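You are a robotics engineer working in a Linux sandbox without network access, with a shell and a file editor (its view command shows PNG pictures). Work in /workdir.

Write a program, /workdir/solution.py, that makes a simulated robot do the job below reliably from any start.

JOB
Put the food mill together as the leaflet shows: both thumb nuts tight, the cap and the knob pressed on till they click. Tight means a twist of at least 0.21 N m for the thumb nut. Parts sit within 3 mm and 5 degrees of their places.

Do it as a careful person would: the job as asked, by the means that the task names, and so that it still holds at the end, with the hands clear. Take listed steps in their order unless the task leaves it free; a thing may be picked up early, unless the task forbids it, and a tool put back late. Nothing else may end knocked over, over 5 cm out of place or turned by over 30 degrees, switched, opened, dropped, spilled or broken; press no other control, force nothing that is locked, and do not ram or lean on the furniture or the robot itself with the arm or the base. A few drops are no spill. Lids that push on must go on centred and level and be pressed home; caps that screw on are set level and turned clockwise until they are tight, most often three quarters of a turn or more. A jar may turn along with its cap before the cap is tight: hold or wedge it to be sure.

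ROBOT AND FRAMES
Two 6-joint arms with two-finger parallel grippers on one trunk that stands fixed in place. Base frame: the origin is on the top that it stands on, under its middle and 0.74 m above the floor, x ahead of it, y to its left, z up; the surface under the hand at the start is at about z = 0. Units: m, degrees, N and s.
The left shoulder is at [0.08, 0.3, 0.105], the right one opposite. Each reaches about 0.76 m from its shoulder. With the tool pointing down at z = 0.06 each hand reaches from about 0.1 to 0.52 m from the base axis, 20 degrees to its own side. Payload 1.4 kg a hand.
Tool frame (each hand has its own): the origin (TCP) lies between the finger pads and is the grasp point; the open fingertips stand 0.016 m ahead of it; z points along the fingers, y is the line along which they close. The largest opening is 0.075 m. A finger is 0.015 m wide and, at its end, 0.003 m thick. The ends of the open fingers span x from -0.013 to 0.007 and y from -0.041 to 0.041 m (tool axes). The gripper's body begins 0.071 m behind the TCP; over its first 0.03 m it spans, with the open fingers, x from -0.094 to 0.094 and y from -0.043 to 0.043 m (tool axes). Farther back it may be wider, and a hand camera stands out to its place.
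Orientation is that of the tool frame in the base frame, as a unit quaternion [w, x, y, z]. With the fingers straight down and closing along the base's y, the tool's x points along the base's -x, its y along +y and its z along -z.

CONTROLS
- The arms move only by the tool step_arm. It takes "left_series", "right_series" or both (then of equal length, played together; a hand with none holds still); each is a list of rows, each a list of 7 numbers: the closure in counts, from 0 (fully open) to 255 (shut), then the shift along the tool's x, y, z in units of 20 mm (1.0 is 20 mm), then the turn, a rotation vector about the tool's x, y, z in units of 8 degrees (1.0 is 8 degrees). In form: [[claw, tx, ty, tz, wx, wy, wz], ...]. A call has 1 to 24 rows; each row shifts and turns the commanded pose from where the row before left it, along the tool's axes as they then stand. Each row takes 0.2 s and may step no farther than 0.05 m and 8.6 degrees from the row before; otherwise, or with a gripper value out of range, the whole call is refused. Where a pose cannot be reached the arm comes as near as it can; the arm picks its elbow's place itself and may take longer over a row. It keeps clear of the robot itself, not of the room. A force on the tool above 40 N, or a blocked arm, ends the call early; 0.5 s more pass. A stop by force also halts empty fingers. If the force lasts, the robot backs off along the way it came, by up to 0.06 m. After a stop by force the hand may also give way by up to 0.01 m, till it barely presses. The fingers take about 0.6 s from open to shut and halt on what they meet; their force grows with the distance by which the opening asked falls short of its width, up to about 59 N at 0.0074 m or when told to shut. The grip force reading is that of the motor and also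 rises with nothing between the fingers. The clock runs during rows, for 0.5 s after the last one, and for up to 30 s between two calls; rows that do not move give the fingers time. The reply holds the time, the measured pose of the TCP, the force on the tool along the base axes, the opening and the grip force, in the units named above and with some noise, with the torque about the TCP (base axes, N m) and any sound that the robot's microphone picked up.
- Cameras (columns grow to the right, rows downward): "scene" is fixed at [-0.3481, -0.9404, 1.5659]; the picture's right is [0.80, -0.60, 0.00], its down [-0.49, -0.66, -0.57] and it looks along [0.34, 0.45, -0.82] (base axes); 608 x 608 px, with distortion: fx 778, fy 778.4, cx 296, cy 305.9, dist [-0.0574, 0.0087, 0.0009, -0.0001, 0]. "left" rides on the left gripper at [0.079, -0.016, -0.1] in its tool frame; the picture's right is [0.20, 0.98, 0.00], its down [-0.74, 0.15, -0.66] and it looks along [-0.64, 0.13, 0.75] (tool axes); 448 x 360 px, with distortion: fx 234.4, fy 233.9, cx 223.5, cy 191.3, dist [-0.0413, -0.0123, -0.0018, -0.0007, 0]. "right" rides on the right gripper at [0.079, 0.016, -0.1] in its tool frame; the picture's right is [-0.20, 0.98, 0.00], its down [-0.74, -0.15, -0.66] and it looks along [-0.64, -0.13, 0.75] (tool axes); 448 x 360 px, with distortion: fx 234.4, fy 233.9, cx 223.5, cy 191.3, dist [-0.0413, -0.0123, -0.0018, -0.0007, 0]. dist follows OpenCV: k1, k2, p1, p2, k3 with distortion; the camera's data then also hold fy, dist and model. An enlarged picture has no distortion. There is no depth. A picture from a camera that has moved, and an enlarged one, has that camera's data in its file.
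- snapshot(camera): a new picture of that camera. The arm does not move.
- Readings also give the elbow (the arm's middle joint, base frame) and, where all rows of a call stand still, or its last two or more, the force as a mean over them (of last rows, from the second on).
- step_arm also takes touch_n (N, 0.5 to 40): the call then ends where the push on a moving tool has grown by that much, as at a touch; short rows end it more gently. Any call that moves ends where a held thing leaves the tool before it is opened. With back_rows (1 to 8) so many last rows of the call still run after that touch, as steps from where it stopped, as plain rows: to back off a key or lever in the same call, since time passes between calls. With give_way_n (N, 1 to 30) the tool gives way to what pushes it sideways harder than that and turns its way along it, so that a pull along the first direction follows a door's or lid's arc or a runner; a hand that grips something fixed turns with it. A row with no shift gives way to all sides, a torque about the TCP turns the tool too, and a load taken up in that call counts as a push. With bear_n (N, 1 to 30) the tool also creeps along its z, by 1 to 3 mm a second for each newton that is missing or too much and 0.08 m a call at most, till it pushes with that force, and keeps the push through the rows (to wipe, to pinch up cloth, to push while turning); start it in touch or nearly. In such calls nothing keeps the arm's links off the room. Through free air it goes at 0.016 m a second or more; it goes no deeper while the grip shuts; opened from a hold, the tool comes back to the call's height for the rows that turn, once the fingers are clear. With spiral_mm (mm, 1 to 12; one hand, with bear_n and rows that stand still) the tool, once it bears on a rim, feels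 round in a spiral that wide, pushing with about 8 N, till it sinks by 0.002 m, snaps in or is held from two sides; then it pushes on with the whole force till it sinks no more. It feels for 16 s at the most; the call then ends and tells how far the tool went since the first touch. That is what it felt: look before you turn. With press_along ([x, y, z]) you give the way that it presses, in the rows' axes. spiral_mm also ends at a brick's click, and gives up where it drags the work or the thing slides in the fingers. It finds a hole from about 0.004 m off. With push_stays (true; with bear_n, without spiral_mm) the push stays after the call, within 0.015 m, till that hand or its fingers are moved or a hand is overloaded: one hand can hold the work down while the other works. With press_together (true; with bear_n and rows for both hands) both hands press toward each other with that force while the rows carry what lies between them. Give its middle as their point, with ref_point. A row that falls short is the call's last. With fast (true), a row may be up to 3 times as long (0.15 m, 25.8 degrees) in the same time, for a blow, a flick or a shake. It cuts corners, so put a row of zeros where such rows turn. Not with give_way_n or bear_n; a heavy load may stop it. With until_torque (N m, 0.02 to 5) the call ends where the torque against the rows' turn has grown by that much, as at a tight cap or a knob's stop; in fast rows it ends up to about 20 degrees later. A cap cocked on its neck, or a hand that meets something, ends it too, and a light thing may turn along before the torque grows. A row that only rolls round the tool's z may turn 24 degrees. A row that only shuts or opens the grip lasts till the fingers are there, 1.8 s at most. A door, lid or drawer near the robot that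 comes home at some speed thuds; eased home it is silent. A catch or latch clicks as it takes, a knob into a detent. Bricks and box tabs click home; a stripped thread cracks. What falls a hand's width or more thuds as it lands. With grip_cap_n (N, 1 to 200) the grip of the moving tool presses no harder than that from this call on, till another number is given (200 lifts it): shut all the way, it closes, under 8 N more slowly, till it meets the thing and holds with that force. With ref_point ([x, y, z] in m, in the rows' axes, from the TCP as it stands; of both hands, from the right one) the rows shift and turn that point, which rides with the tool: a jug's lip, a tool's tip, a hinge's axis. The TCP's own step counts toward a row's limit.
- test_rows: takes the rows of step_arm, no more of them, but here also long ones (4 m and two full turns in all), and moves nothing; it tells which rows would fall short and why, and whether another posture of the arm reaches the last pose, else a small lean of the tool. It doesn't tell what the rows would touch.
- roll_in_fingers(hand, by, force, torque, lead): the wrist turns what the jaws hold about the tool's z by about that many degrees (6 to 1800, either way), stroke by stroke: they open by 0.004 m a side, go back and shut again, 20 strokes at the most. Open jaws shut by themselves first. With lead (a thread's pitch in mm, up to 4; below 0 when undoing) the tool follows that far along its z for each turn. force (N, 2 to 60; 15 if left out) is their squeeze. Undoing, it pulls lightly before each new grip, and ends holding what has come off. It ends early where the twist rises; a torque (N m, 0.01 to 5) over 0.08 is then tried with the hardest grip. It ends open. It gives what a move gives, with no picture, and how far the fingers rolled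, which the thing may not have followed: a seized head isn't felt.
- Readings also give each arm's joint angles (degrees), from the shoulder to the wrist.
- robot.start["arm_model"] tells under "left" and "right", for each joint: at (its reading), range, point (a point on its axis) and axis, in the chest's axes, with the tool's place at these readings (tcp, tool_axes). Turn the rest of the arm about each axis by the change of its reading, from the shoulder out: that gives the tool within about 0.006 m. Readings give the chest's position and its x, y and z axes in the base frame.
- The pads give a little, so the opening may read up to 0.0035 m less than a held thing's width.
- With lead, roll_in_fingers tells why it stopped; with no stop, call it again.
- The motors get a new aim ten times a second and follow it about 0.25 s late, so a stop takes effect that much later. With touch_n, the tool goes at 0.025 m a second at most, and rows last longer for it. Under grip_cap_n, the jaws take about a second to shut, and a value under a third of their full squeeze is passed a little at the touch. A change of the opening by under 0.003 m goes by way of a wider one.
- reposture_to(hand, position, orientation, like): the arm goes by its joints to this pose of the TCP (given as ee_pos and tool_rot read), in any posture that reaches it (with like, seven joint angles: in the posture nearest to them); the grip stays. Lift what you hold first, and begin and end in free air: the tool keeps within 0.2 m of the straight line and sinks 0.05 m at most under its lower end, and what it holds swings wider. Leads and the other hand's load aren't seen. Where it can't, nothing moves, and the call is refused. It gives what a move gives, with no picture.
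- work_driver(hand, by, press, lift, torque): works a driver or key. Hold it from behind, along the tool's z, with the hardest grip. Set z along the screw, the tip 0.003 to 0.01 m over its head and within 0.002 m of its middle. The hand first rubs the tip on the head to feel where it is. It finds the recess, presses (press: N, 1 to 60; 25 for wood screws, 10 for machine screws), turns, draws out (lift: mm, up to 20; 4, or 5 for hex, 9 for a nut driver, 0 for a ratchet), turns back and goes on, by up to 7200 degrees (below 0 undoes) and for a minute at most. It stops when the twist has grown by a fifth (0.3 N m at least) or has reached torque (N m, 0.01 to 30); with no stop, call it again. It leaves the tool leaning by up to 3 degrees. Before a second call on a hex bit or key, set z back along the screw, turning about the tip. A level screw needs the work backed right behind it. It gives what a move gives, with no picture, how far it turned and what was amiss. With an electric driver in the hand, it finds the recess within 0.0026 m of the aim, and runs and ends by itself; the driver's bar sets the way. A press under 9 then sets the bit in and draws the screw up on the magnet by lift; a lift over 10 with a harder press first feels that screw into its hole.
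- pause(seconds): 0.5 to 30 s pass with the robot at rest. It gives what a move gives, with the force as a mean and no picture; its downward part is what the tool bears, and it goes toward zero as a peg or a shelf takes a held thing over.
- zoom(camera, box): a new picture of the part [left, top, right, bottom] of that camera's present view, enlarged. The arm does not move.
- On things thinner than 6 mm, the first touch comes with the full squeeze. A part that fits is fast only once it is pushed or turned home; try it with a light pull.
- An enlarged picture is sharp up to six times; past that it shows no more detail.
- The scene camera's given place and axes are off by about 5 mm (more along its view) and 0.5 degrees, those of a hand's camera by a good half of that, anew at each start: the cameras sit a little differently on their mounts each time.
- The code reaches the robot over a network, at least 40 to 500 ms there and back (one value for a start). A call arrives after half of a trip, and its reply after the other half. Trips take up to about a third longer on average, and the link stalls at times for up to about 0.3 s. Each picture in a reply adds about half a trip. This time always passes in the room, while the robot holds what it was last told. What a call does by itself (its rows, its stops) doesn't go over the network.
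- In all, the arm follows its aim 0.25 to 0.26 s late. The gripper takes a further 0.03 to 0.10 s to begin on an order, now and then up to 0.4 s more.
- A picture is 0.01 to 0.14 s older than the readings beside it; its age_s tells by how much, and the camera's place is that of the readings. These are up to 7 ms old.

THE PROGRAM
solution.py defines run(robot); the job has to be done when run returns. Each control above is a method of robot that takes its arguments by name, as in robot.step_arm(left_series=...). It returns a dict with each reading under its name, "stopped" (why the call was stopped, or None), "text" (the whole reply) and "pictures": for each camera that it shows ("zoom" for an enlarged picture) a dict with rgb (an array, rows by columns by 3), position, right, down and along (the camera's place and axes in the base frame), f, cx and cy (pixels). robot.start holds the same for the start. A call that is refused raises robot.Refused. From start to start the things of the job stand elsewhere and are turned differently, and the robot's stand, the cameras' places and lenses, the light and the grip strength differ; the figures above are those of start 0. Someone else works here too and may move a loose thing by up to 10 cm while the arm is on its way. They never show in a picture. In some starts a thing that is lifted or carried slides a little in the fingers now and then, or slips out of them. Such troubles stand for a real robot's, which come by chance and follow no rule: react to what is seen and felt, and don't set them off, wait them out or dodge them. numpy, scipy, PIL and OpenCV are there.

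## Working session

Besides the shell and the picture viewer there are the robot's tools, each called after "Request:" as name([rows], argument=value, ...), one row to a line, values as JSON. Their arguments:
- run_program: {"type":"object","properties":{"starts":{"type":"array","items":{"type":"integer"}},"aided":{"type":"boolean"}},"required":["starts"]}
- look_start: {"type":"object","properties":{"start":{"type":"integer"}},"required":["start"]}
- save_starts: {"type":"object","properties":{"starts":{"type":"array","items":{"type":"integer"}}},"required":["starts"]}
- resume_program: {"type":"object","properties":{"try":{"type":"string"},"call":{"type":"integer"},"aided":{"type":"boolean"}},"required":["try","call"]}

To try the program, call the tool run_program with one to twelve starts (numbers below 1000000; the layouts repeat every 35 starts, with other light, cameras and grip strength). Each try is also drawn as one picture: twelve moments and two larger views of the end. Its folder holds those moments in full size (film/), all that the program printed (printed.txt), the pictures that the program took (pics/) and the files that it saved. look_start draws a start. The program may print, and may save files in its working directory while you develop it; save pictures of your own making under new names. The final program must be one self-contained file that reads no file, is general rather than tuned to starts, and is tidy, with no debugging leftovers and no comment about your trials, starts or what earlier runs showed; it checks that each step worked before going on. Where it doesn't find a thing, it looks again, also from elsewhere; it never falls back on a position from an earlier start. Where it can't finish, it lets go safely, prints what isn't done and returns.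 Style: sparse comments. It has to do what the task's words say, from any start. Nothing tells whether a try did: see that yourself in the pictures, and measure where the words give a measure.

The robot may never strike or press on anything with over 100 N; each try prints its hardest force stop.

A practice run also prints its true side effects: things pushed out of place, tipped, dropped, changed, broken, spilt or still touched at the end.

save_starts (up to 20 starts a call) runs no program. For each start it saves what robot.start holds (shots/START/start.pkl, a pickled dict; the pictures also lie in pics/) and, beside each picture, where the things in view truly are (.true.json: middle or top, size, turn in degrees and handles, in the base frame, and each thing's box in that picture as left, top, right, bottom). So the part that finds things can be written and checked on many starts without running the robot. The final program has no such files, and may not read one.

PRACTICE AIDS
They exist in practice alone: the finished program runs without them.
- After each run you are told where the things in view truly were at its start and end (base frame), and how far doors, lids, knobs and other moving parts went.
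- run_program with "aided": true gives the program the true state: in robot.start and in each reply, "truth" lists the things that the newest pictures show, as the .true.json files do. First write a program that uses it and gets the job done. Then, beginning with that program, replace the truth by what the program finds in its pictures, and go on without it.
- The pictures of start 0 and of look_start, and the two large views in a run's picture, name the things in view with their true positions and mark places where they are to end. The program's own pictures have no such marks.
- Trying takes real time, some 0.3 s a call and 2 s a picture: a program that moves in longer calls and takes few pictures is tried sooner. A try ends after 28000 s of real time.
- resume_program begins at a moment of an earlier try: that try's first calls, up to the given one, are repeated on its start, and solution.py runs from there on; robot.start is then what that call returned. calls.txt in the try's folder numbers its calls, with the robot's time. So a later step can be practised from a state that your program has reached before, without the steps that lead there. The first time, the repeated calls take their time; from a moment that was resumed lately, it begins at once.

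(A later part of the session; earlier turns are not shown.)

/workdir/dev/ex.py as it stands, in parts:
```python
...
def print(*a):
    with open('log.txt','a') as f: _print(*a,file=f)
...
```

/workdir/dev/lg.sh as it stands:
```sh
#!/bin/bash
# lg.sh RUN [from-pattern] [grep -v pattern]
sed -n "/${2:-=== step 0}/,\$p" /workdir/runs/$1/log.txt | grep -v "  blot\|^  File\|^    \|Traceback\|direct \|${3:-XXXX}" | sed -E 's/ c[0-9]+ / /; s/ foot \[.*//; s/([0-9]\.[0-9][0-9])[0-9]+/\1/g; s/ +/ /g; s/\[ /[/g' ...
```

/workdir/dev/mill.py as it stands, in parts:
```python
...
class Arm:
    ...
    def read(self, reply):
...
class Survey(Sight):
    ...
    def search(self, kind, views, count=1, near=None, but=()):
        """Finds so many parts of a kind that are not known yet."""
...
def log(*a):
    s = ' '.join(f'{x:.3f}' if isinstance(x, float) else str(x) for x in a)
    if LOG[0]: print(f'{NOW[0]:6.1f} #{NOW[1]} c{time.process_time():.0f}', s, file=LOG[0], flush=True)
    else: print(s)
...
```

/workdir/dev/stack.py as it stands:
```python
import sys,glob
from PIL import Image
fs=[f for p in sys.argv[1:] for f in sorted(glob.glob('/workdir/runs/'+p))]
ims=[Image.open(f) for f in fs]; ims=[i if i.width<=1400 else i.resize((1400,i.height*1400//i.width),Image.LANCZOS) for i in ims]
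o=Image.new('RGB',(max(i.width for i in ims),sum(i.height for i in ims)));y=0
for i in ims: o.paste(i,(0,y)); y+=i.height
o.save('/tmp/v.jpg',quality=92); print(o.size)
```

```bash
cd /workdir; for s in 70 46 52; do echo "--- $s"; W=130 dev/lg.sh 021_start$s "=== step 3" "plan\|inspect\|pregrasp\|stack" | sed '/=== step 4/q' | head -42; done
```

```text
--- 70
 412.2 #218 === step 3 hopper
 444.9 #235 at grasp [-0.00 -0.23 -1.02] [-0.2 -0.3 -1.1]
 446.1 #236 gripped 2.00 [1.04 -1.24 0.02]
 450.0 #239 held [np.float64(0.63), np.float64(0.5)]
 450.0 #239 in hand hopper 0.75 moved [-0.10 -1.28 -0.24] [-0.34 11.01 -15.12] [-2.42]
 463.2 #250 held [np.float64(0.58), np.float64(0.52)]
 463.2 #250 measure hopper [2, 2, 2] 0.70 0.80 moved [2.86 -4.29 -5.84] [0.33 -11.18 16.60] st [4.2 1.2 1.7]
 471.3 #257 held [np.float64(0.53), np.float64(0.47)]
 471.3 #257 measure hopper [2, 2, 2] 0.55 0.68 moved [-4.21 -6.99 -1.76 ] [1.25 -3.06 -0.09] st [-0.6 1.1 2.4]
 485.5 #262 line up 13.85 [-19.35 -5.06] settled 13.29
 485.5 #268 held [np.float64(0.57), np.float64(0.48)]
 485.5 #268 measure hopper [2, 2, 2] 0.74 0.82 moved [0.71 0.51 1.33] [-0.82 -0.51 -0.06] st [2.5 3.2 2.8]
 499.1 #273 line up 18.68 [-6.54 -1.03 ] settled 17.76
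 499.1 #279 held [np.float64(0.54), np.float64(0.53)]
 499.1 #279 measure hopper [2, 2, 2] 0.64 0.74 moved [0.54 0.48 -0.09] [0.27 0.7 -1.86] st [3.3 3.2 2.6]
 512.6 #284 line up 15.55 [-4.46 1.86] settled 15.81
 512.6 #290 held [np.float64(0.63), np.float64(0.55)]
 512.6 #290 measure hopper [2, 2, 2] 0.75 0.74 moved [-0.78 0.09 0.49] [-0.67 0.48 0.30] st [3.6 3.4 3.2]
 526.1 #295 line up 18.88 [-10.25 2.77] settled 18.35
 526.1 #295 TROUBLE the hopper cannot be lined up with its seat
 560.9 #315 held [np.float64(0.47), np.float64(0.44)]
 560.9 #315 measure hopper [2, 2, 2] 0.63 0.76 moved [1.09 -1.40 -1.44] [-0.05 -1.88 1.67] st [4.2 3.2 0.2]
 566.8 #322 held [np.float64(0.48), np.float64(0.41)]
 566.8 #322 measure hopper [2, 2, 2] 0.64 0.74 moved [-0.02 0.64 0.76] [-0.48 0.70 -1.21] st [3.5 4.2 0.6]
 575.8 #327 line up 4.88 [5.14 0.16] settled 0.92
 575.8 #333 held [np.float64(0.58), np.float64(0.47)]
 575.8 #333 measure hopper [2, 2, 2] 0.65 0.67 moved [-1.17 -0.20 -0.68] [0.18 0.55 -0.5 ] st [2.3 3.1 0.4]
 583.7 #337 line up 0.63 [1.03 2.29] settled 0.48
 586.3 #338 slid 20.50 29.96 3.04 [0. -3.4 3.8]
 591.8 #339 rubbed 29.96 29.49 5.18 [0.3 3.2 -1.8]
 594.4 #340 slid 21.49 29.00 4.78 [-1.1 -1.8 2.9]
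 599.8 #341 rubbed 29.00 25.47 3.72 [1. 1. -0.4]
 602.2 #342 slid 17.47 24.84 4.24 [-1.4 -2.8 4.4]
 607.6 #343 rubbed 24.84 11.21 4.71 [0.5 -4. -0.9]
 610.1 #344 slid -2.61 5.35 5.17 [-1.6 -1.1 2.8]
 615.5 #345 rubbed 5.35 4.79 3.52 [-1. 1.8 0.8]
 617.5 #346 slid -4.00 2.92 4.00 [-1.4 0.4 1.9]
 623.0 #347 rubbed 2.92 3.35 3.96 [-0.9 0.7 1. ]
 623.0 #353 held [np.float64(0.56), np.float64(0.47)]
 623.0 #353 measure hopper [2, 2, 2] 0.62 0.54 moved [-0.56 3.88 3.38] [-0.64 2.96 -0.62] st [2. 4. 2.5]
 623.0 #353 reached 2.50
 631.5 #362 measure hopper [2, 2, 2] 0.62 0.55 moved [-0.13 -1.77 -0.81 ] [0.34 -0.36 -0.30] st [-0.6 2.4 4. ]
--- 46
 546.7 #256 === step 3 hopper
 583.3 #272 at grasp [-0.75 0.78 -0.08] [0.7 -0.8 1.2]
 584.7 #273 gripped 2.90 [-0.95 1.48 -0.40]
 588.8 #276 held [np.float64(0.7), np.float64(0.76)]
 588.8 #276 in hand hopper 0.87 moved [-1.20 0.23 2.46] [-2.84 11.74 -15.13] [-0.99]
 607.6 #288 held [np.float64(0.57), np.float64(0.49)]
 607.6 #288 measure hopper [2, 2, 2] 0.78 0.87 moved [1.72 -0.72 -0.66] [2.91 -11.39 16.82] st [0.1 2.3 -0.6]
 617.4 #293 held [np.float64(0.56), np.float64(0.49)]
 617.4 #293 measure hopper [1, 2, 1] 0.75 0.85 moved [7.78 -8.23 -1.02] [0.42 -6.90 2.54] st [0.3 2.3 -1.5]
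 632.6 #298 line up 21.94 [0.80 -4.66] settled 20.50
 632.6 #302 held [np.float64(0.54), np.float64(0.42)]
 632.6 #302 measure hopper [1, 2, 1] 0.64 0.88 moved [0.19 -0.82 0.04] [0.57 -0.89 -0.90] st [-2.1 4.7 -1.1]
 647.1 #307 line up 23.04 [4.24 -4.21] settled 23.48
 647.1 #311 held [np.float64(0.62), np.float64(0.54)]
 647.1 #311 measure hopper [1, 2, 1] 0.65 0.89 moved [-0.14 -0.84 0.07] [0.03 -0.04 0.20] st [-2.1 4.8 -0.8]
 662.1 #316 line up 24.28 [3.41 -5.52] settled 21.50
 662.1 #320 held [np.float64(0.56), np.float64(0.48)]
 662.1 #320 measure hopper [1, 2, 1] 0.74 0.89 moved [0.01 0.23 0.48] [-0.20 -0.41 -0.90] st [-1.5 5.5 -0.8]
 676.9 #325 line up 20.51 [5.30 -12.46] settled 19.85
 676.9 #325 TROUBLE the hopper cannot be lined up with its seat
 711.0 #342 held [np.float64(0.66), np.float64(0.58)]
 711.0 #342 measure hopper [1, 1, 2] 0.79 0.83 moved [-6.73 5.75 -0.68] [0.06 4.53 0.59] st [-1.9 3.4 0.2]
 717.2 #347 held [np.float64(0.66), np.float64(0.57)]
 717.2 #347 measure hopper [1, 1, 2] 0.69 0.76 moved [-0.50 -0.77 0.80] [0.05 -0.27 0.44] st [-0.3 2.1 -1.1]
 725.8 #351 line up 5.76 [5.45 3.24] settled 1.70
 725.8 #354 held [np.float64(0.67), np.float64(0.6)]
 725.8 #354 measure hopper [1, 1, 1] 0.71 0.82 moved [0.86 0.80 -1.39] [-0.21 0.25 -0.01] st [-1.2 3.6 -1.5]
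 733.5 #358 line up 3.54 [3.56 3.47] settled 0.95
 736.1 #359 slid 20.50 31.84 2.88 [-2.7 -0.8 9.7]
 741.8 #360 rubbed 31.84 22.53 2.50 [1.8 7.6 -5.3]
 744.0 #361 slid 14.53 16.11 1.43 [0.3 -1.9 3.9]
 746.3 #362 slid 6.21 4.69 2.08 [0.2 0.5 -0.4]
 748.6 #363 slid -4.00 1.86 0.67 [-1.6 -1.6 5.1]
 754.2 #371 measure hopper [2, 1, 2] 0.87 0.77 moved [-0.63 0.85 0.97] [0.13 0.56 0.42] st [-1.2 3.4 -0.4]
 754.2 #371 seated? hopper 0.87 0.99 [1.18 1.68] 0.32
 754.2 #371 TRUE hopper [257. -262. 98.] yaw -90.0 tilt 0 z [0.06, 0.12]
 754.2 #371 === step 4 sieve
--- 52
 542.3 #306 === step 3 hopper
 580.6 #325 at grasp [-1.04 0.79 -0.77] [-2.5 -1.6 -2.1]
 581.9 #326 gripped 2.00 [0.44 1.79 0.93]
 585.6 #329 held [np.float64(0.63), np.float64(0.55)]
 585.6 #329 in hand hopper 0.66 moved [-0.93 0.76 0.06] [3.30 -11.99 21.16] [1.41]
 603.7 #342 held [np.float64(0.59), np.float64(0.52)]
 603.7 #342 measure hopper [3, 2, 2] 0.77 0.81 moved [9.26 -2.91 0.68] [-2.51 6.48 -17.72] st [-1.4 4.1 -0.1]
 612.3 #348 measure hopper [1, 2, 2] 0.78 0.82 moved [-1.42 -0.31 1.04] [-0.23 0.58 -0.65] st [-0.6 2.1 -0.5]
 625.4 #353 line up 19.08 [1.52 -6.43] settled 18.64
 625.4 #358 measure hopper [1, 2, 2] 0.76 0.82 moved [-0.12 -0.07 0.08] [0.09 -0.09 -0.30] st [-0.8 2.2 -0.8]
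 638.8 #363 line up 19.00 [1.6 -7.55] settled 19.83
 638.8 #368 measure hopper [1, 2, 2] 0.78 0.82 moved [0.26 -0.05 -0.27] [0.19 -0.00 0.05] st [-0.8 2.5 -1.1]
 652.0 #373 line up 18.99 [1.72 -8.23] settled 18.95
 652.0 #378 measure hopper [1, 2, 2] 0.77 0.81 moved [0.33 -0.30 -0.46] [0.22 0.09 -0.30] st [-0.7 1.7 -1.1]
 665.5 #383 line up 18.98 [1.66 -8.06] settled 19.45
 665.5 #383 TROUBLE the hopper cannot be lined up with its seat
 687.8 #393 fell short [0.66 0.24 0.16 -3.30 4.37 0.38]
 695.5 #400 held [np.float64(0.67), np.float64(0.56)]
 695.5 #400 measure hopper [1, 2, 2] 0.74 0.86 moved [0.90 0.25 -0.01] [-0.21 -0.87 0.89] st [-0.2 5. -0.1]
 701.3 #406 held [np.float64(0.69), np.float64(0.61)]
 701.3 #406 measure hopper [1, 2, 2] 0.77 0.87 moved [0.26 0.50 0.02] [-0.12 0.03 0.08] st [-0.4 5.9 -0.3]
 716.0 #411 line up 21.06 [3.47 -15.79] settled 20.85
 716.0 #416 measure hopper [1, 2, 2] 0.77 0.86 moved [0.03 -0.67 0.02] [0.33 -0.19 -0.13] st [-0.9 5.9 -0.5]
 730.3 #421 line up 21.40 [4.00 -19.82] settled 21.05
 730.3 #426 measure hopper [1, 2, 2] 0.75 0.87 moved [0.47 -0.25 -0.72] [0.15 -0.01 -0.14] st [-0.7 5.7 -0.9]
 744.9 #431 line up 21.15 [3.88 -18.90] settled 21.08
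 744.9 #436 measure hopper [1, 2, 2] 0.74 0.87 moved [0.17 0.04 -0.07] [-0.00 -0.14 0.16] st [-0.8 5.8 -1.2]
 759.1 #441 line up 21.53 [3.78 -18.78] settled 20.89
 759.1 #441 TROUBLE the hopper cannot be lined up with its seat
 775.9 #447 held [np.float64(0.7), np.float64(0.62)]
 775.9 #447 in hand hopper 0.71 moved [-0.41 -0.25 -0.13] [0.95 -11.92 18.74] [0.07]
 823.9 #470 at grasp [0.51 1.71 1.45] [0.2 0.5 0. ]
 825.2 #471 gripped 2.10 [1.00 1.81 1.96]
 828.9 #474 held [np.float64(0.56), np.float64(0.37)]
 828.9 #474 in hand hopper 0.50 moved [-0.37 3.20 3.43] [-5.45 -10.27 -17.58 ] [1.12]
 843.8 #486 held [np.float64(0.49), np.float64(0.43)]
 843.8 #486 measure hopper [3, 2, 2] 0.68 0.81 moved [-2.9 -0.49 -0.18] [5.01 8.65 14.07] st [1.3 -2.4 1.4]
 852.3 #492 measure hopper [2, 1, 2] 0.79 0.78 moved [-0.70 -1.49 1.90] [0.92 1.09 0.78] st [2. 0.8 0.7]
 865.8 #497 line up 19.66 [-6.29 2.09] settled 18.97
 865.8 #501 measure hopper [1, 1, 2] 0.82 0.80 moved [-0.38 -0.15 -0.33] [-0.00 0.12 -0.02] st [2.4 -0.2 0.2]
 879.1 #506 line up 20.30 [-12.40 2.33] settled 19.77
 879.1 #510 measure hopper [1, 1, 2] 0.77 0.79 moved [-0.07 -0.61 -0.66] [-0.02 0.26 0.17] st [2.2 -0.3 -0.4]
```

```bash
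cd /workdir; ls runs/021_start52/fits | sed -n '1,200p' | awk -F_ '$1>=329 && $1<=365' | tr '\n' ' '; sed -n '342,362p' runs/021_start52/calls.txt | cut -c1-220; grep -n "def find_spin" -A32 src/30_vision.py
```

```text
0329_hand_hopper.jpg 0342_measure_hopper.jpg 0348_measure_hopper.jpg 0358_measure_hopper.jpg 342 605.4 s snapshot
343 612.3 s step_arm
344 612.5 s zoom
345 612.7 s zoom
346 613.0 s zoom
347 613.2 s zoom
348 613.5 s snapshot
349 617.3 s step_arm
350 619.4 s step_arm
351 621.3 s step_arm
352 623.3 s step_arm
353 625.4 s step_arm
354 625.6 s zoom
355 625.8 s zoom
356 626.1 s zoom
357 626.4 s zoom
358 626.6 s snapshot
359 630.5 s step_arm
360 632.6 s step_arm
361 634.6 s step_arm
362 636.7 s step_arm
290:def find_spin(part, views, reach):
291-    """Turns a part about its own axis, by so many degrees at most, till its trims lie on the views' edges."""
292-    if part.kind in TRIMS and reach:
293-        spins = degrees(-reach, reach + 0.1, 0.75)
294-        score = sum(votes(view, TRIMS[part.kind], part.T @ turn(2, spins), lattice(MM, MM), 1.3 * MM, view.mask(view.obstacles(())))
295-                    for view in views)
296-        part.T = part.T @ turn(2, spins[(score.max(1) * (1 - 0.06 * abs(spins))).argmax()])
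```

```bash
cd /workdir; cat dev/calls.py | head -40; ls dev; sed -n 58,140p src/85_hands.py
```

```text
import sys; sys.path.insert(0,'/workdir/dev')
from mill import *
import re
R=Replay(sys.argv[1])
for k in range(int(sys.argv[2]),int(sys.argv[3])+1):
    n,a,d=R.calls[k-1]
    if isinstance(d,str): print(k,n,'REFUSED',d[:150]); continue
    h=[x for x in ('left','right') if x+'_series' in a or a.get('hand')==x]
    txt=re.sub(r'(left|right|time|chest|pictures)[_ ]?[a-z_ \']*: [^\n]*\n?','',d.get('text',''))[:260].replace('\n',' ')
    if h: h=h[0]; print(k,n[:4],h,len(a.get(h+'_series',[])),d.get('time_s'),d.get(h+'_joint angles'),d.get(h+'_ee_pos'),d.get(h+'_ft_force'),d.get(h+'_gripper_width'),txt)
__pycache__
ba.py
calls.py
close.pkl
dry.py
ex.py
fitfinger.py
fitshape.py
hooks.py
kin.py
lg.py
lg.sh
mill.py
nutx.py
off_cal.py
off_search.py
par.pkl
plot.py
run_a.py
run_b.py
run_cal.py
run_drop.py
run_n.py
run_self.py
run_self2.py
run_self3.py
shapes.py
stack.py
tl.py
vis.py
        P = move(part.T, dots)
        gaps = np.array([(P[:, 2] - edge(self.floor, np.ones((5, 5))).ravel()[cells(P)]).min() for edge in (cv2.dilate, cv2.erode)])
        gap = np.clip(0, *(gaps - STANDS * (part.kind in ('bridge', 'crank') and gaps[0] > 4 * MM)))
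        ray = np.mean([unit(view.T[:3, 3] - part.middle) for view in views], axis=0)
        log('ground', gaps / MM) if abs(gap) > 3 * MM else None  # DEV
        if abs(gap) < 7 * MM:
            carry([part], shift(-gap * ray / ray[2]))

    def inspect(self, part):
        """Measures the part from close by. Gives whether it is there, and the pictures of its surroundings."""
        mark(self, 'inspect', part)  # DEV
        others, poses, lying = self.standing([part]), [part.T], not self.on_stack(part)
        wholes, views = self.close_ups(part.middle, part.mesh.radius, *((2, 40) if lying else (3, 30)))
        self.carve(wholes)
        if not views:
            return False, wholes
        for view in views:
            view.unknown = view.flags
        if lying:
            attitudes = np.vstack([way[3] for way in LOOKS[part.kind][1]])
            if part.mesh.radius > 0.04:
                attitudes = turn(2, degrees(-12, 13, 2)) @ pose(part.T[:3, :3], [0, 0, 0])
            poses += [T for _, T in self.guesses(part.kind, attitudes, part.middle[:2], views)]
        else:
            self.register(views)
            poses.append(best_step([part], views, others, lattice(9 * MM, 1.5 * MM, np.arange(-6, 13, 2) * MM), 1.5 * MM, caution=0.3) @ part.T)
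        found, likeness = self.recognise(part.kind, poses, views, others)
        log('inspect', part.kind, float(likeness), found.middle, (found.middle - part.middle) / MM, float(angle(found.T[:3, 2], UP) / DEG))  # DEV
        keep_fit(views, [found], others, 'inspect')  # DEV
        if likeness < (0.45 if lying else 0.38):
            return False, wholes
        part.T = found.T
        if lying:
            self.set_on_ground(part, views)
        return True, wholes

    def look_around(self, kind, views, place):
        """Searches the ground for what is missing: near this place, or else everywhere."""
        spots = self.spots()
        spots = spots if place is None else spots[norm(spots[:, :2] - place[:2], axis=1) < 0.14]
        self.ceiling = 0.07
        try:
            for arm in self.arms:
                if len(spots) and norm(spots - arm.base, axis=1).min() < 0.35 and self.park(self.other(arm)):
                    views += self.tour(arm, spots, 9 if place is None else 4, [v.T for v in views])
        finally:
            self.ceiling = 0.0
        self.take_stock(views, place)

    def look_closely(self, kind, views, place):
        """Searches all that stands around this place for a fallen part."""
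        place = np.r_[place[:2], 0.07 if norm((place - self.foot.middle)[:2]) < 0.1 else 0.02]
        wholes, zooms = self.close_ups(place, 0.1, 5, 30)
        views += wholes
        self.register([view for view in zooms if Outline(view, self.foot, self.standing()).share > 0.2])
        self.parts += self.scan(kind, zooms, place, 0.135) if zooms else []

    def locate(self, kind, choose):
        """A loose part of this kind, freshly measured; None if it is nowhere to be found. choose ranks several."""
        views, done = [], 0
        for _ in range(12):
            spare = [b for b in self.parts if b.kind == kind and b not in self.mounted]
            if spare and (done > 2 or kind not in dict(self.missing()) or kind not in self.last_seen):
                part = min(spare, key=choose)
                there, wholes = self.inspect(part)
                if there:
                    return part
                self.parts.remove(part)
                self.last_seen.setdefault(kind, part.middle)
                views += wholes
            place = self.last_seen.get(kind, self.foot.middle)
            nearby = [(self.look_around, place), (self.look_closely, self.foot.middle)]
            searches = nearby[::-1 if norm((place - self.foot.middle)[:2]) < 0.1 else 1] + [(self.look_around, None)]
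            searches += [(self.look_closely, place), *nearby, (self.look_around, None)]
            if done == len(searches):
                break
            look, where = searches[done]
            mark(self, look.__name__, kind, where)  # DEV
            look(kind, views, where)
            done += 1
            log('searched', kind, look.__name__, len(views), self.missing())  # DEV
        return None
```

```bash
cd /workdir; python dev/calls.py 021_start52 340 364 | cut -c1-260; python dev/stack.py '021_start52/fits/0358*'
```

```text
343 step right 16 612.3 [-41.2, -23.3, 0.0, 120.9, 83.2, 59.6, -8.8] [0.2018, -0.32, 0.1542] [-1.2, -0.9, 1.8] 0.0019 
349 step right 6 617.3 [-41.3, -22.9, 0.0, 118.8, 85.3, 60.4, -8.8] [0.1996, -0.3213, 0.1616] [-0.9, 0.6, -3.9] 0.0019 
350 step right 7 619.4 [-41.2, -23.6, 0.0, 120.9, 83.3, 60.2, -8.0] [0.2005, -0.32, 0.1543] [-3.5, -3.3, 5.5] 0.0019 
351 step right 6 621.3 [-41.1, -23.5, 0.0, 120.9, 83.3, 60.1, -8.1] [0.2008, -0.3197, 0.1542] [-4.2, -2.9, 5.4] 0.0019 
352 step right 7 623.3 [-41.1, -23.6, 0.0, 121.0, 83.2, 60.1, -8.1] [0.2009, -0.3196, 0.154] [-5.5, -1.3, 5.4] 0.0019 
353 step right 7 625.4 [-41.1, -23.6, 0.0, 121.1, 83.1, 60.0, -8.1] [0.201, -0.3197, 0.1539] [-5.4, -2.7, 4.6] 0.0019 
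359 step right 6 630.5 [-40.9, -22.9, 0.0, 118.3, 85.8, 60.9, -8.2] [0.1991, -0.3207, 0.1633] [-1.5, 1.1, -4.8] 0.0019 
360 step right 7 632.6 [-40.9, -23.6, 0.0, 120.8, 83.5, 60.6, -7.5] [0.1998, -0.3199, 0.1545] [-5.8, -3.1, 5.3] 0.0019 
361 step right 7 634.6 [-40.8, -23.6, 0.0, 120.8, 83.4, 60.5, -7.6] [0.2001, -0.3196, 0.1543] [-5.9, -2.0, 5.0] 0.0019 
362 step right 7 636.7 [-40.8, -23.6, 0.0, 120.8, 83.4, 60.5, -7.7] [0.2002, -0.3197, 0.1543] [-3.8, -3.9, 5.2] 0.0019 
363 step right 7 638.8 [-40.8, -23.6, 0.0, 120.9, 83.3, 60.4, -7.7] [0.2003, -0.3196, 0.1541] [-4.5, -2.8, 5.9] 0.0019 
(1344, 894)
```

View /tmp/v.jpg

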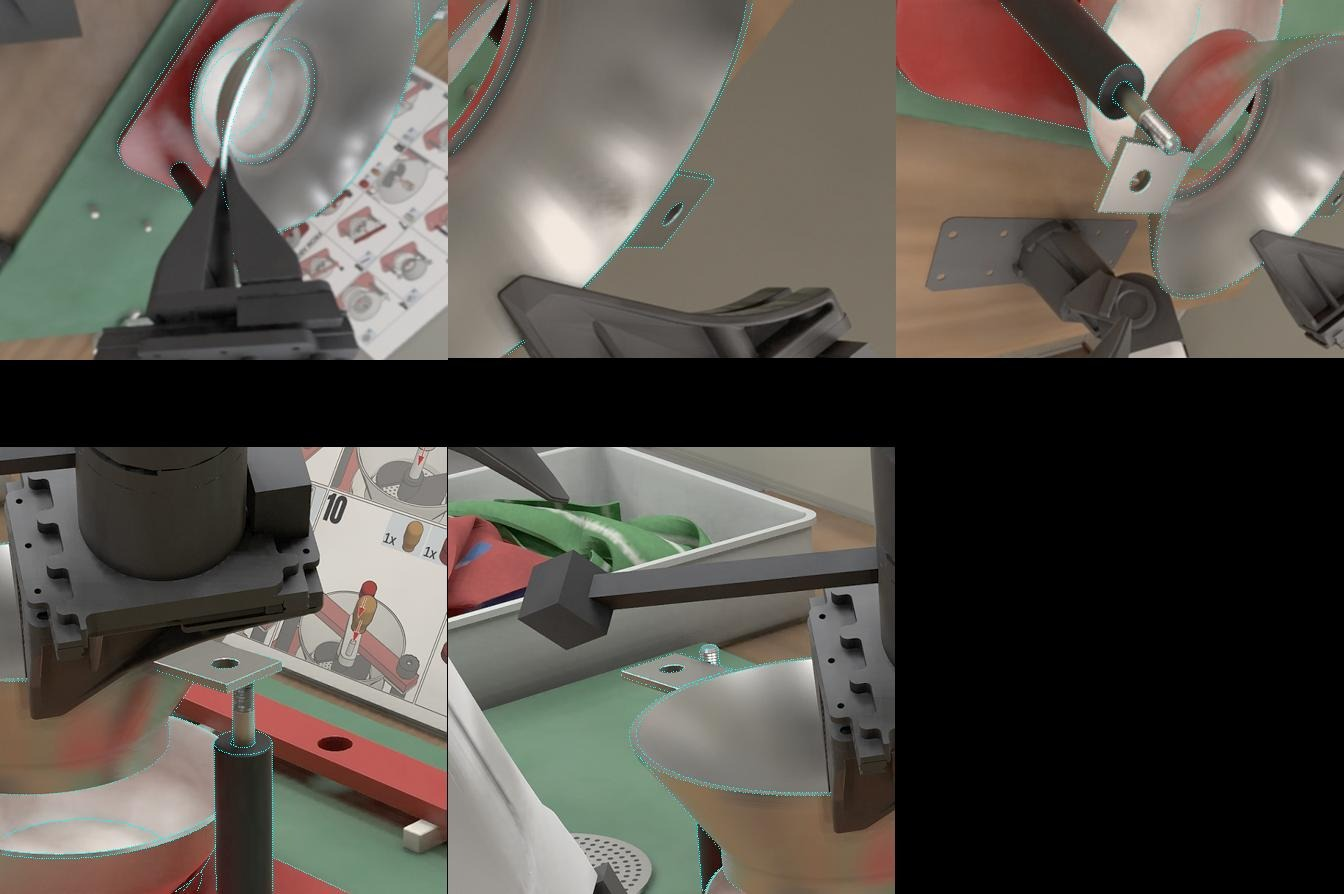

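```bash
cd /workdir; sed -n 281,289p src/30_vision.py; grep -n "TRIMS" src/*.py | head; for s in 48; do echo "--- $s"; W=130 dev/lg.sh 021_start$s "=== step 8" "  held\|pregrasp\|stack" | head -48; done
```

```text
        member.T = motion @ member.T


def lattice(reach, step, heights=(0,)):
    """Shifts within a disc, at each of these heights."""
    line = np.arange(-round(reach / step), round(reach / step) + 1) * step
    return np.array([[x, y, z] for x in line for y in line for z in heights if np.hypot(x, y) < reach + step / 2])


src/20_shapes.py:138:TRIMS = {'hopper': Mesh(*EARS), 'paddle': Mesh(blade(0), blade(180)), 'crank': SHAPES['crank']}     # what shows a spin
src/30_vision.py:292:    if part.kind in TRIMS and reach:
src/30_vision.py:294:        score = sum(votes(view, TRIMS[part.kind], part.T @ turn(2, spins), lattice(MM, MM), 1.3 * MM, view.mask(view.obstacles(())))
--- 48
1066.2 #578 === step 8 nut
1083.6 #585 inspect nut 0.56 [0.15 0.00 0.01] [-0.48 0.59 -0.63] 3.38
1083.6 #585 plan nut 23.76 left False pitch 25.00 True [0.15 0.00 0.01]
1104.5 #595 at grasp [0.05 -1.04 0.67] [-2.5 -1.2 4.2]
1105.8 #596 gripped 31.10 [-0.23 -0.65 -0.04]
1143.1 #614 inspect nut 0.54 [0.11 0.11 0.01] [-3.31 -4.85 -0.26] 1.23
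1143.1 #614 plan nut 4.36 left True pitch 7.50 False None
1156.7 #620 TROUBLE the nut is no longer where it was
1162.9 #627 inspect nut 0.00 [0.13 0.11 0.01] [12.55 0.69 7.57] 90.32
1215.0 #653 searched nut look_around 10 []
1238.5 #664 inspect nut 0.47 [0.11 0.18 0.01] [-1.51 0.94 1.38] 2.71
1238.5 #664 ground [3.89 3.89]
1238.5 #664 REFOUND nut [0.11 0.18 0.00] nut [438. -437. 12.] yaw -132.0 tilt 27 z [-0.00, 0.02] ; nut [116. 191. 9.] yaw 77.0 til
1238.5 #664 plan nut 8.06 left True pitch 11.00 False None
1257.3 #676 at grasp [-0.21 -0.38 -0.05] [1.2 -0.5 0.1]
1259.1 #677 gripped 28.90 [-1.43 0.49 0.24]
1263.1 #680 in hand nut 0.89 moved [-0.52 0.40 0.10] [-0.53 0.85 1.10] [-0.01]
1275.4 #688 measure nut [1, 1, 1] 0.93 0.84 moved [-1.36 0.99 0.18] [0.50 -0.88 0.45] st [-0.7 1.5 -3.3]
1279.8 #692 measure nut [1, 1, 1] 0.94 0.82 moved [0.31 0.08 -0.60] [-0.29 -0.00 0.12] st [-0.8 1.4 -3.6]
1283.3 #693 line up 1.63 [2.01] settled 0.40
1286.0 #694 slid 7.80 17.53 0.89 [1.6 -0.6 7. ]
1291.5 #695 rubbed 17.53 17.75 5.18 [-0.1 1.3 2.8]
1294.2 #696 slid 9.75 17.46 4.28 [1.7 -0.5 7.1]
1299.7 #697 rubbed 17.46 17.45 2.81 [-0.4 2.3 2. ]
1302.2 #698 slid 9.45 17.24 2.99 [1.5 0.2 8.2]
1307.7 #699 rubbed 17.24 17.46 3.55 [-1.2 2.1 1.9]
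1307.7 #702 measure nut [1, 1, 1] 0.95 0.82 moved [0.03 -0.25 0.02] [-0.06 0.16 0.17] st [-2.2 0.4 -4.2]
1307.7 #702 reached 18.07
1315.0 #707 measure nut [1, 1, 1] 0.93 0.80 moved [-0.14 0.10 0.05 ] [0.03 0.21 -0.00] st [-3. 0.6 -3.8]
1318.1 #708 line up 2.47 [2.68] settled 0.56
1320.8 #709 slid 7.80 17.40 1.62 [1.9 0.4 9.3]
1326.3 #710 rubbed 17.40 17.55 4.77 [-2.6 1.2 1.8]
1329.0 #711 slid 9.55 17.24 4.78 [1.1 -1.1 7.1]
1334.5 #712 rubbed 17.24 17.62 3.60 [2.4 2.1 4.7]
1337.0 #713 slid 9.62 17.43 3.68 [1.4 0.5 8.1]
1342.5 #714 rubbed 17.43 17.42 4.63 [-1.9 0.8 0.7]
1342.5 #717 measure nut [1, 1, 1] 0.93 0.79 moved [-0.07 0.00 0.36] [-0.01 -0.05 -0.32] st [-2.1 1.6 -4. ]
1342.5 #717 reached 17.96
1349.9 #722 measure nut [1, 1, 1] 0.92 0.84 moved [0.00 0.22 -0.37] [-0.40 -0.32 -0.19] st [-2.5 2.4 -4.5]
1356.8 #726 line up 3.71 [2.49] settled 0.68
1359.3 #727 slid 7.80 17.93 1.92 [0.8 0.1 6.1]
1364.8 #728 rubbed 17.93 17.94 3.74 [1.7 -0.7 3.5]
1367.3 #729 slid 9.94 17.85 4.02 [0.9 -0.4 7.6]
1372.8 #730 rubbed 17.85 18.08 4.97 [1.2 -2.2 3.3]
1375.3 #731 slid 10.08 17.77 5.03 [0.7 -1.2 6.6]
1380.8 #732 rubbed 17.77 18.11 6.49 [3.2 -1.1 5. ]
1380.8 #735 measure nut [1, 1, 1] 0.94 0.86 moved [0.11 -0.08 -0.22] [-0.04 -0.03 0.04] st [-3.9 1.2 -4.6]
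1380.8 #735 reached 17.99
```

```bash
cd /workdir; python dev/stack.py '021_start48/fits/0702*' '021_start48/fits/0664*' '021_start48/fits/0585*' '021_start48/fits/0680*'; grep -n "'nut'" src/20_shapes.py src/70_survey.py src/80_grips.py | cut -c1-260
```

```text
(1344, 1521)
src/20_shapes.py:129:    'nut': Mesh(loft(ring(4.3, 0, 48), ring(9.56, 0, 48), ring(9.56, 5, 48), ring(LOBES, 5, 48), ring(LOBES, 17, 48),
src/70_survey.py:31:    'nut': (DARK, [(10, 0, 12, leaning([0, 18, 35, 90, 145, 180], 18))]),
src/70_survey.py:34:COUNTS = {kind: 2 if kind in ('tube', 'nut') else 1 for kind in LOOKS}
src/80_grips.py:65:    ('nut', 29.8, 44, axial(11), np.r_[ALL_WAYS, -4, 4, -11, 11], [7, 9.5, 12], 11),
src/80_grips.py:72:    Grip('nut', 29.8, 44, askew(11), ALL_WAYS, [11, 14], askew=True),
```

View /tmp/v.jpg

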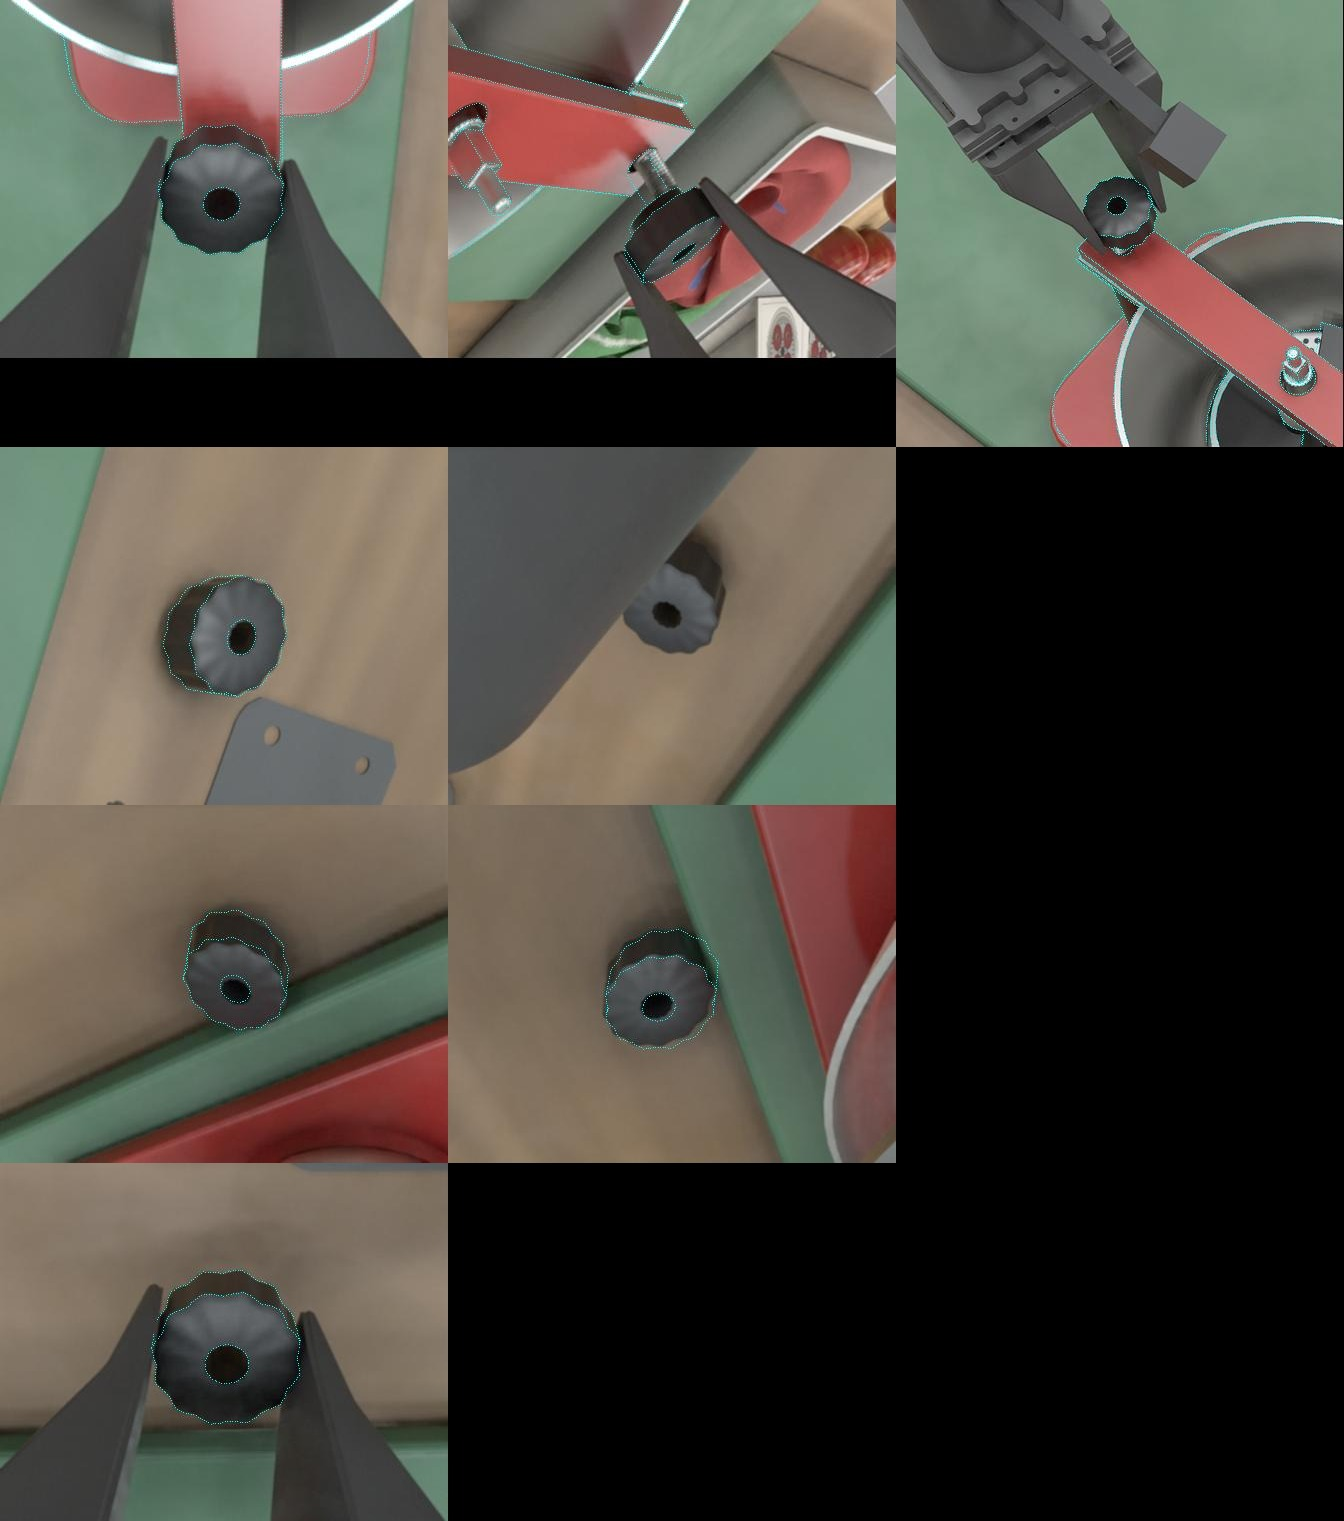

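```bash
cd /workdir; for r in 019_start1 019_start2 019_start3 019_start4 020_start36 021_start70 021_start53 021_start25; do [ -d runs/$r ] || continue; echo "--- $r"; W=100 dev/lg.sh $r "=== step 8" "  held\|pregrasp\|stack\|turned\|tighten\|inspect\|at grasp\|gripped\|in hand\|measure\|TRUE\|stroke\|seated" | sed '/=== step 10/q' | awk '{ $1=""; $2=""; printf "%s |", $0 } END {print ""}' | sed -E 's/ \[-?[0-9.]+ -?[0-9.]+ (-?[0-9.]+) ?\]/ F\1/g; s/  +/ /g' | cut -c1-900; done; ls runs | grep 019
```

```text
--- 019_start1

--- 019_start4

--- 020_start36

--- 021_start70
 === step 8 nut | plan nut 7.04 right True pitch 7.50 False None | TROUBLE the fingers are blocked at the nut | plan nut 9.34 right True pitch 11.00 False None | line up 0.75 [6.88] settled 1.24 | slid 7.80 16.53 0.76 F6.9 | rubbed 16.53 16.51 1.62 F0.1 | slid 8.51 16.54 1.61 F5.6 | rubbed 16.54 16.43 1.88 F0. | slid 8.43 16.44 2.08 F5.4 | rubbed 16.44 16.86 2.40 F5.1 | reached 16.16 | line up 0.39 [5.76] settled 0.45 | slid 7.80 16.68 0.66 F6.3 | rubbed 16.68 16.98 1.40 F-2.1 | slid 8.98 16.98 1.48 F5. | rubbed 16.98 17.08 2.91 F0.8 | slid 9.08 17.10 2.83 F5.5 | rubbed 17.10 17.53 5.14 F6.9 | reached 17.31 | line up 3.79 [4.23] settled 0.23 | slid 7.80 15.74 2.02 F6.4 | rubbed 15.74 15.55 3.15 F4.6 | slid 7.55 15.85 2.79 F6.1 | rubbed 15.85 15.98 3.62 F4.7 | slid 7.98 15.66 3.42 F5.5 | rubbed 15.66 15.69 4.78 F-1.9 | reached 16.37 | TROUBLE the nut does not go down onto its seat | line 
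--- 021_start53
 === step 8 nut | ground [4.00 4.00] | plan nut 8.37 right True pitch 11.00 False None | line up 1.63 [0.94] settled 0.80 | slid 7.80 16.33 1.70 F6.9 | rubbed 16.33 16.17 4.83 F-0.2 | slid 8.17 16.05 4.44 F6.5 | rubbed 16.05 16.67 6.44 F4.8 | slid 8.67 16.34 5.82 F4.3 | rubbed 16.34 16.25 5.51 F-1.4 | reached 16.10 | line up 2.53 [4.80] settled 0.46 | slid 7.80 17.00 2.25 F6.2 | rubbed 17.00 17.11 3.32 F2.2 | slid 9.11 16.93 3.57 F4.2 | rubbed 16.93 17.06 5.53 F1.3 | slid 9.06 17.03 5.07 F4.3 | rubbed 17.03 16.98 5.42 F0.4 | reached 16.42 | line up 2.82 [3.09] settled 3.66 | line up 3.54 [6.66] settled 1.14 | slid 7.80 15.06 1.78 F4.9 | rubbed 15.06 15.52 5.23 F4.5 | slid 7.52 14.89 4.81 F4.3 | rubbed 14.89 14.98 4.58 F-0.3 | slid 6.98 14.89 4.65 F5.9 | rubbed 14.89 15.48 5.79 F4.4 | reached 15.18 | TROUBLE the nut does not go down onto its seat | line up 2.82 [2.08] settled 0.65 | slid 
--- 021_start25
 === step 8 nut | searched nut look_around 6 [] | REFOUND nut F0.00 nut F9. yaw 22.0 tilt 0 z [0.0, 0.01] ; nut [1 | plan nut 11.74 right False pitch 11.00 False None | plan nut 9.22 left True pitch 4.00 False None | line up 2.84 [2.64] settled 0.22 | slid 7.80 16.33 2.34 F8.4 | rubbed 16.33 16.49 2.14 F6.1 | slid 8.49 16.26 2.18 F8.4 | rubbed 16.26 16.55 2.69 F3.6 | slid 8.55 16.35 2.62 F9.3 | rubbed 16.35 16.65 3.22 F1.8 | reached 17.03 | line up 5.04 [2.23] settled 0.66 | line up 0.70 [2.35] settled 0.41 | slid 7.80 16.34 2.52 F7.9 | rubbed 16.34 16.32 2.68 F3.5 | slid 8.32 16.23 2.59 F8.5 | rubbed 16.23 16.53 2.64 F1.9 | slid 8.53 16.30 2.65 F8.9 | rubbed 16.30 16.40 2.90 F3.8 | reached 16.71 | line up 4.41 [3.19] settled 0.23 | line up 0.51 [3.09] settled 0.51 | slid 7.80 10.80 0.36 F0.9 | slid 4.00 7.61 0.72 F4.3 | reached 7.81 | === step 9 nut | plan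 nut 4.25 right True pitch 7.50
019_start1
019_start4
```

```bash
cd /workdir; cat > /tmp/nuts.py <<'E'
import glob,re,sys
for f in sorted(glob.glob('runs/0*/log.txt')):
    t=open(f).read()
    for m in re.finditer(r'=== step (\d+) nut(.*?)(?==== step|\Z)',t,re.S):
        s=''
        for l in m[2].split('\n'):
            if 'line up' in l:
                x=re.search(r'line up ([\d.]+).*settled ([\d.]+)',l)
                if x: s+=' L%.1f/%.1f'%(float(x[1]),float(x[2]))
            elif ' slid ' in l:
                x=l.split(' slid ')[1].split(); s+=' s%.0f'%float(x[1])
            elif ' rubbed ' in l:
                x=l.split(' rubbed ')[1].split(); s+='r' if float(x[1])>14 else 'R!'
            elif 'plan nut' in l: s+=' P'+l.split('plan nut')[1].split()[1][0]+l.split('pitch')[1].split()[0][:4]
        print(f[5:16],m[1],s[:230])
E
python /tmp/nuts.py
```

```text
013_start2/ 0  Pl11.0
013_start3/ 0  Pr4.00
018_start1/ 8  Pl4.00 L2.5/0.6 s9
018_start1/ 9  Pr0.00 L0.6/1.1 s10 s10
018_start6/ 8  Pr0.00 L0.9/0.3 s10
018_start6/ 9  Pr4.00 L1.9/0.4 s10 s9
018_start8/ 8  Pr52.5 Pr0.00 L6.1/0.5 L0.7/0.3 s10
018_start8/ 9  Pr11.0 L0.8/0.4 s10
018_start9/ 8  Pr4.00 L1.7/0.6 s9
018_start9/ 9  Pr7.50 L0.3/0.3 s9
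021_start22 8  Pr4.00 L1.5/1.4 s16r s16r s16r L0.5/0.6 s7
021_start22 9  Pr4.00 Pr0.00 L0.6/0.6 s16R! s7
021_start24 8  Pr11.0 Pr4.00 L0.7/0.5 s10 s8
021_start24 9 
021_start25 8  Pr11.0 Pl4.00 L2.8/0.2 s16r s16r s16r L5.0/0.7 L0.7/0.4 s16r s16r s16r L4.4/0.2 L0.5/0.5 s11 s8
021_start25 9  Pr7.50 Pr60.0 Pr7.50 L2.0/0.5 s8
021_start46 8  Pr0.00 L2.6/0.7 s9
021_start46 9  Pr11.0 L0.6/0.6 s9
021_start48 8  Pl25.0 Pl7.50 Pl11.0 L1.6/0.4 s18r s17r s17r L2.5/0.6 s17r s17r s17r L3.7/0.7 s18r s18r s18r L2.0/0.5 s18r s18r s18r L1.9/0.6 s17r s17r s17r L2.2/0.5 s18r s17r s17r Pl7.50 L3.0/0.5 s18r s17r s17r L1.7/0.6 s18r s18r s18r L0.9/0.6 
021_start50 8 
021_start52 8  Pr4.00 L4.8/0.6 L0.6/0.6 s16r s16r s16r L5.6/0.9 L0.6/0.6 s16r s16r s16r L2.0/0.2 s16r s16r s16r L3.1/0.6 s17r s17r s17r L3.6/0.6 s16r s16r s16r L4.0/0.5 s16r s16r s16r Pr4.00 L3.4/0.2 s17r s17r s17r L3.8/0.7 s17r s16r s17r L4.8/
021_start53 8  Pr11.0 L1.6/0.8 s16r s16r s16r L2.5/0.5 s17r s17r s17r L2.8/3.7 L3.5/1.1 s15r s15r s15r L2.8/0.7 s10
021_start53 9  Pr4.00 L2.2/0.7 s9
021_start70 8  Pr7.50 Pr11.0 L0.8/1.2 s17r s17r s16r L0.4/0.5 s17r s17r s17r L3.8/0.2 s16r s16r s16r L1.8/0.0 s9
021_start70 9  Pr4.00 Pr4.00 L0.5/0.5 s8
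```

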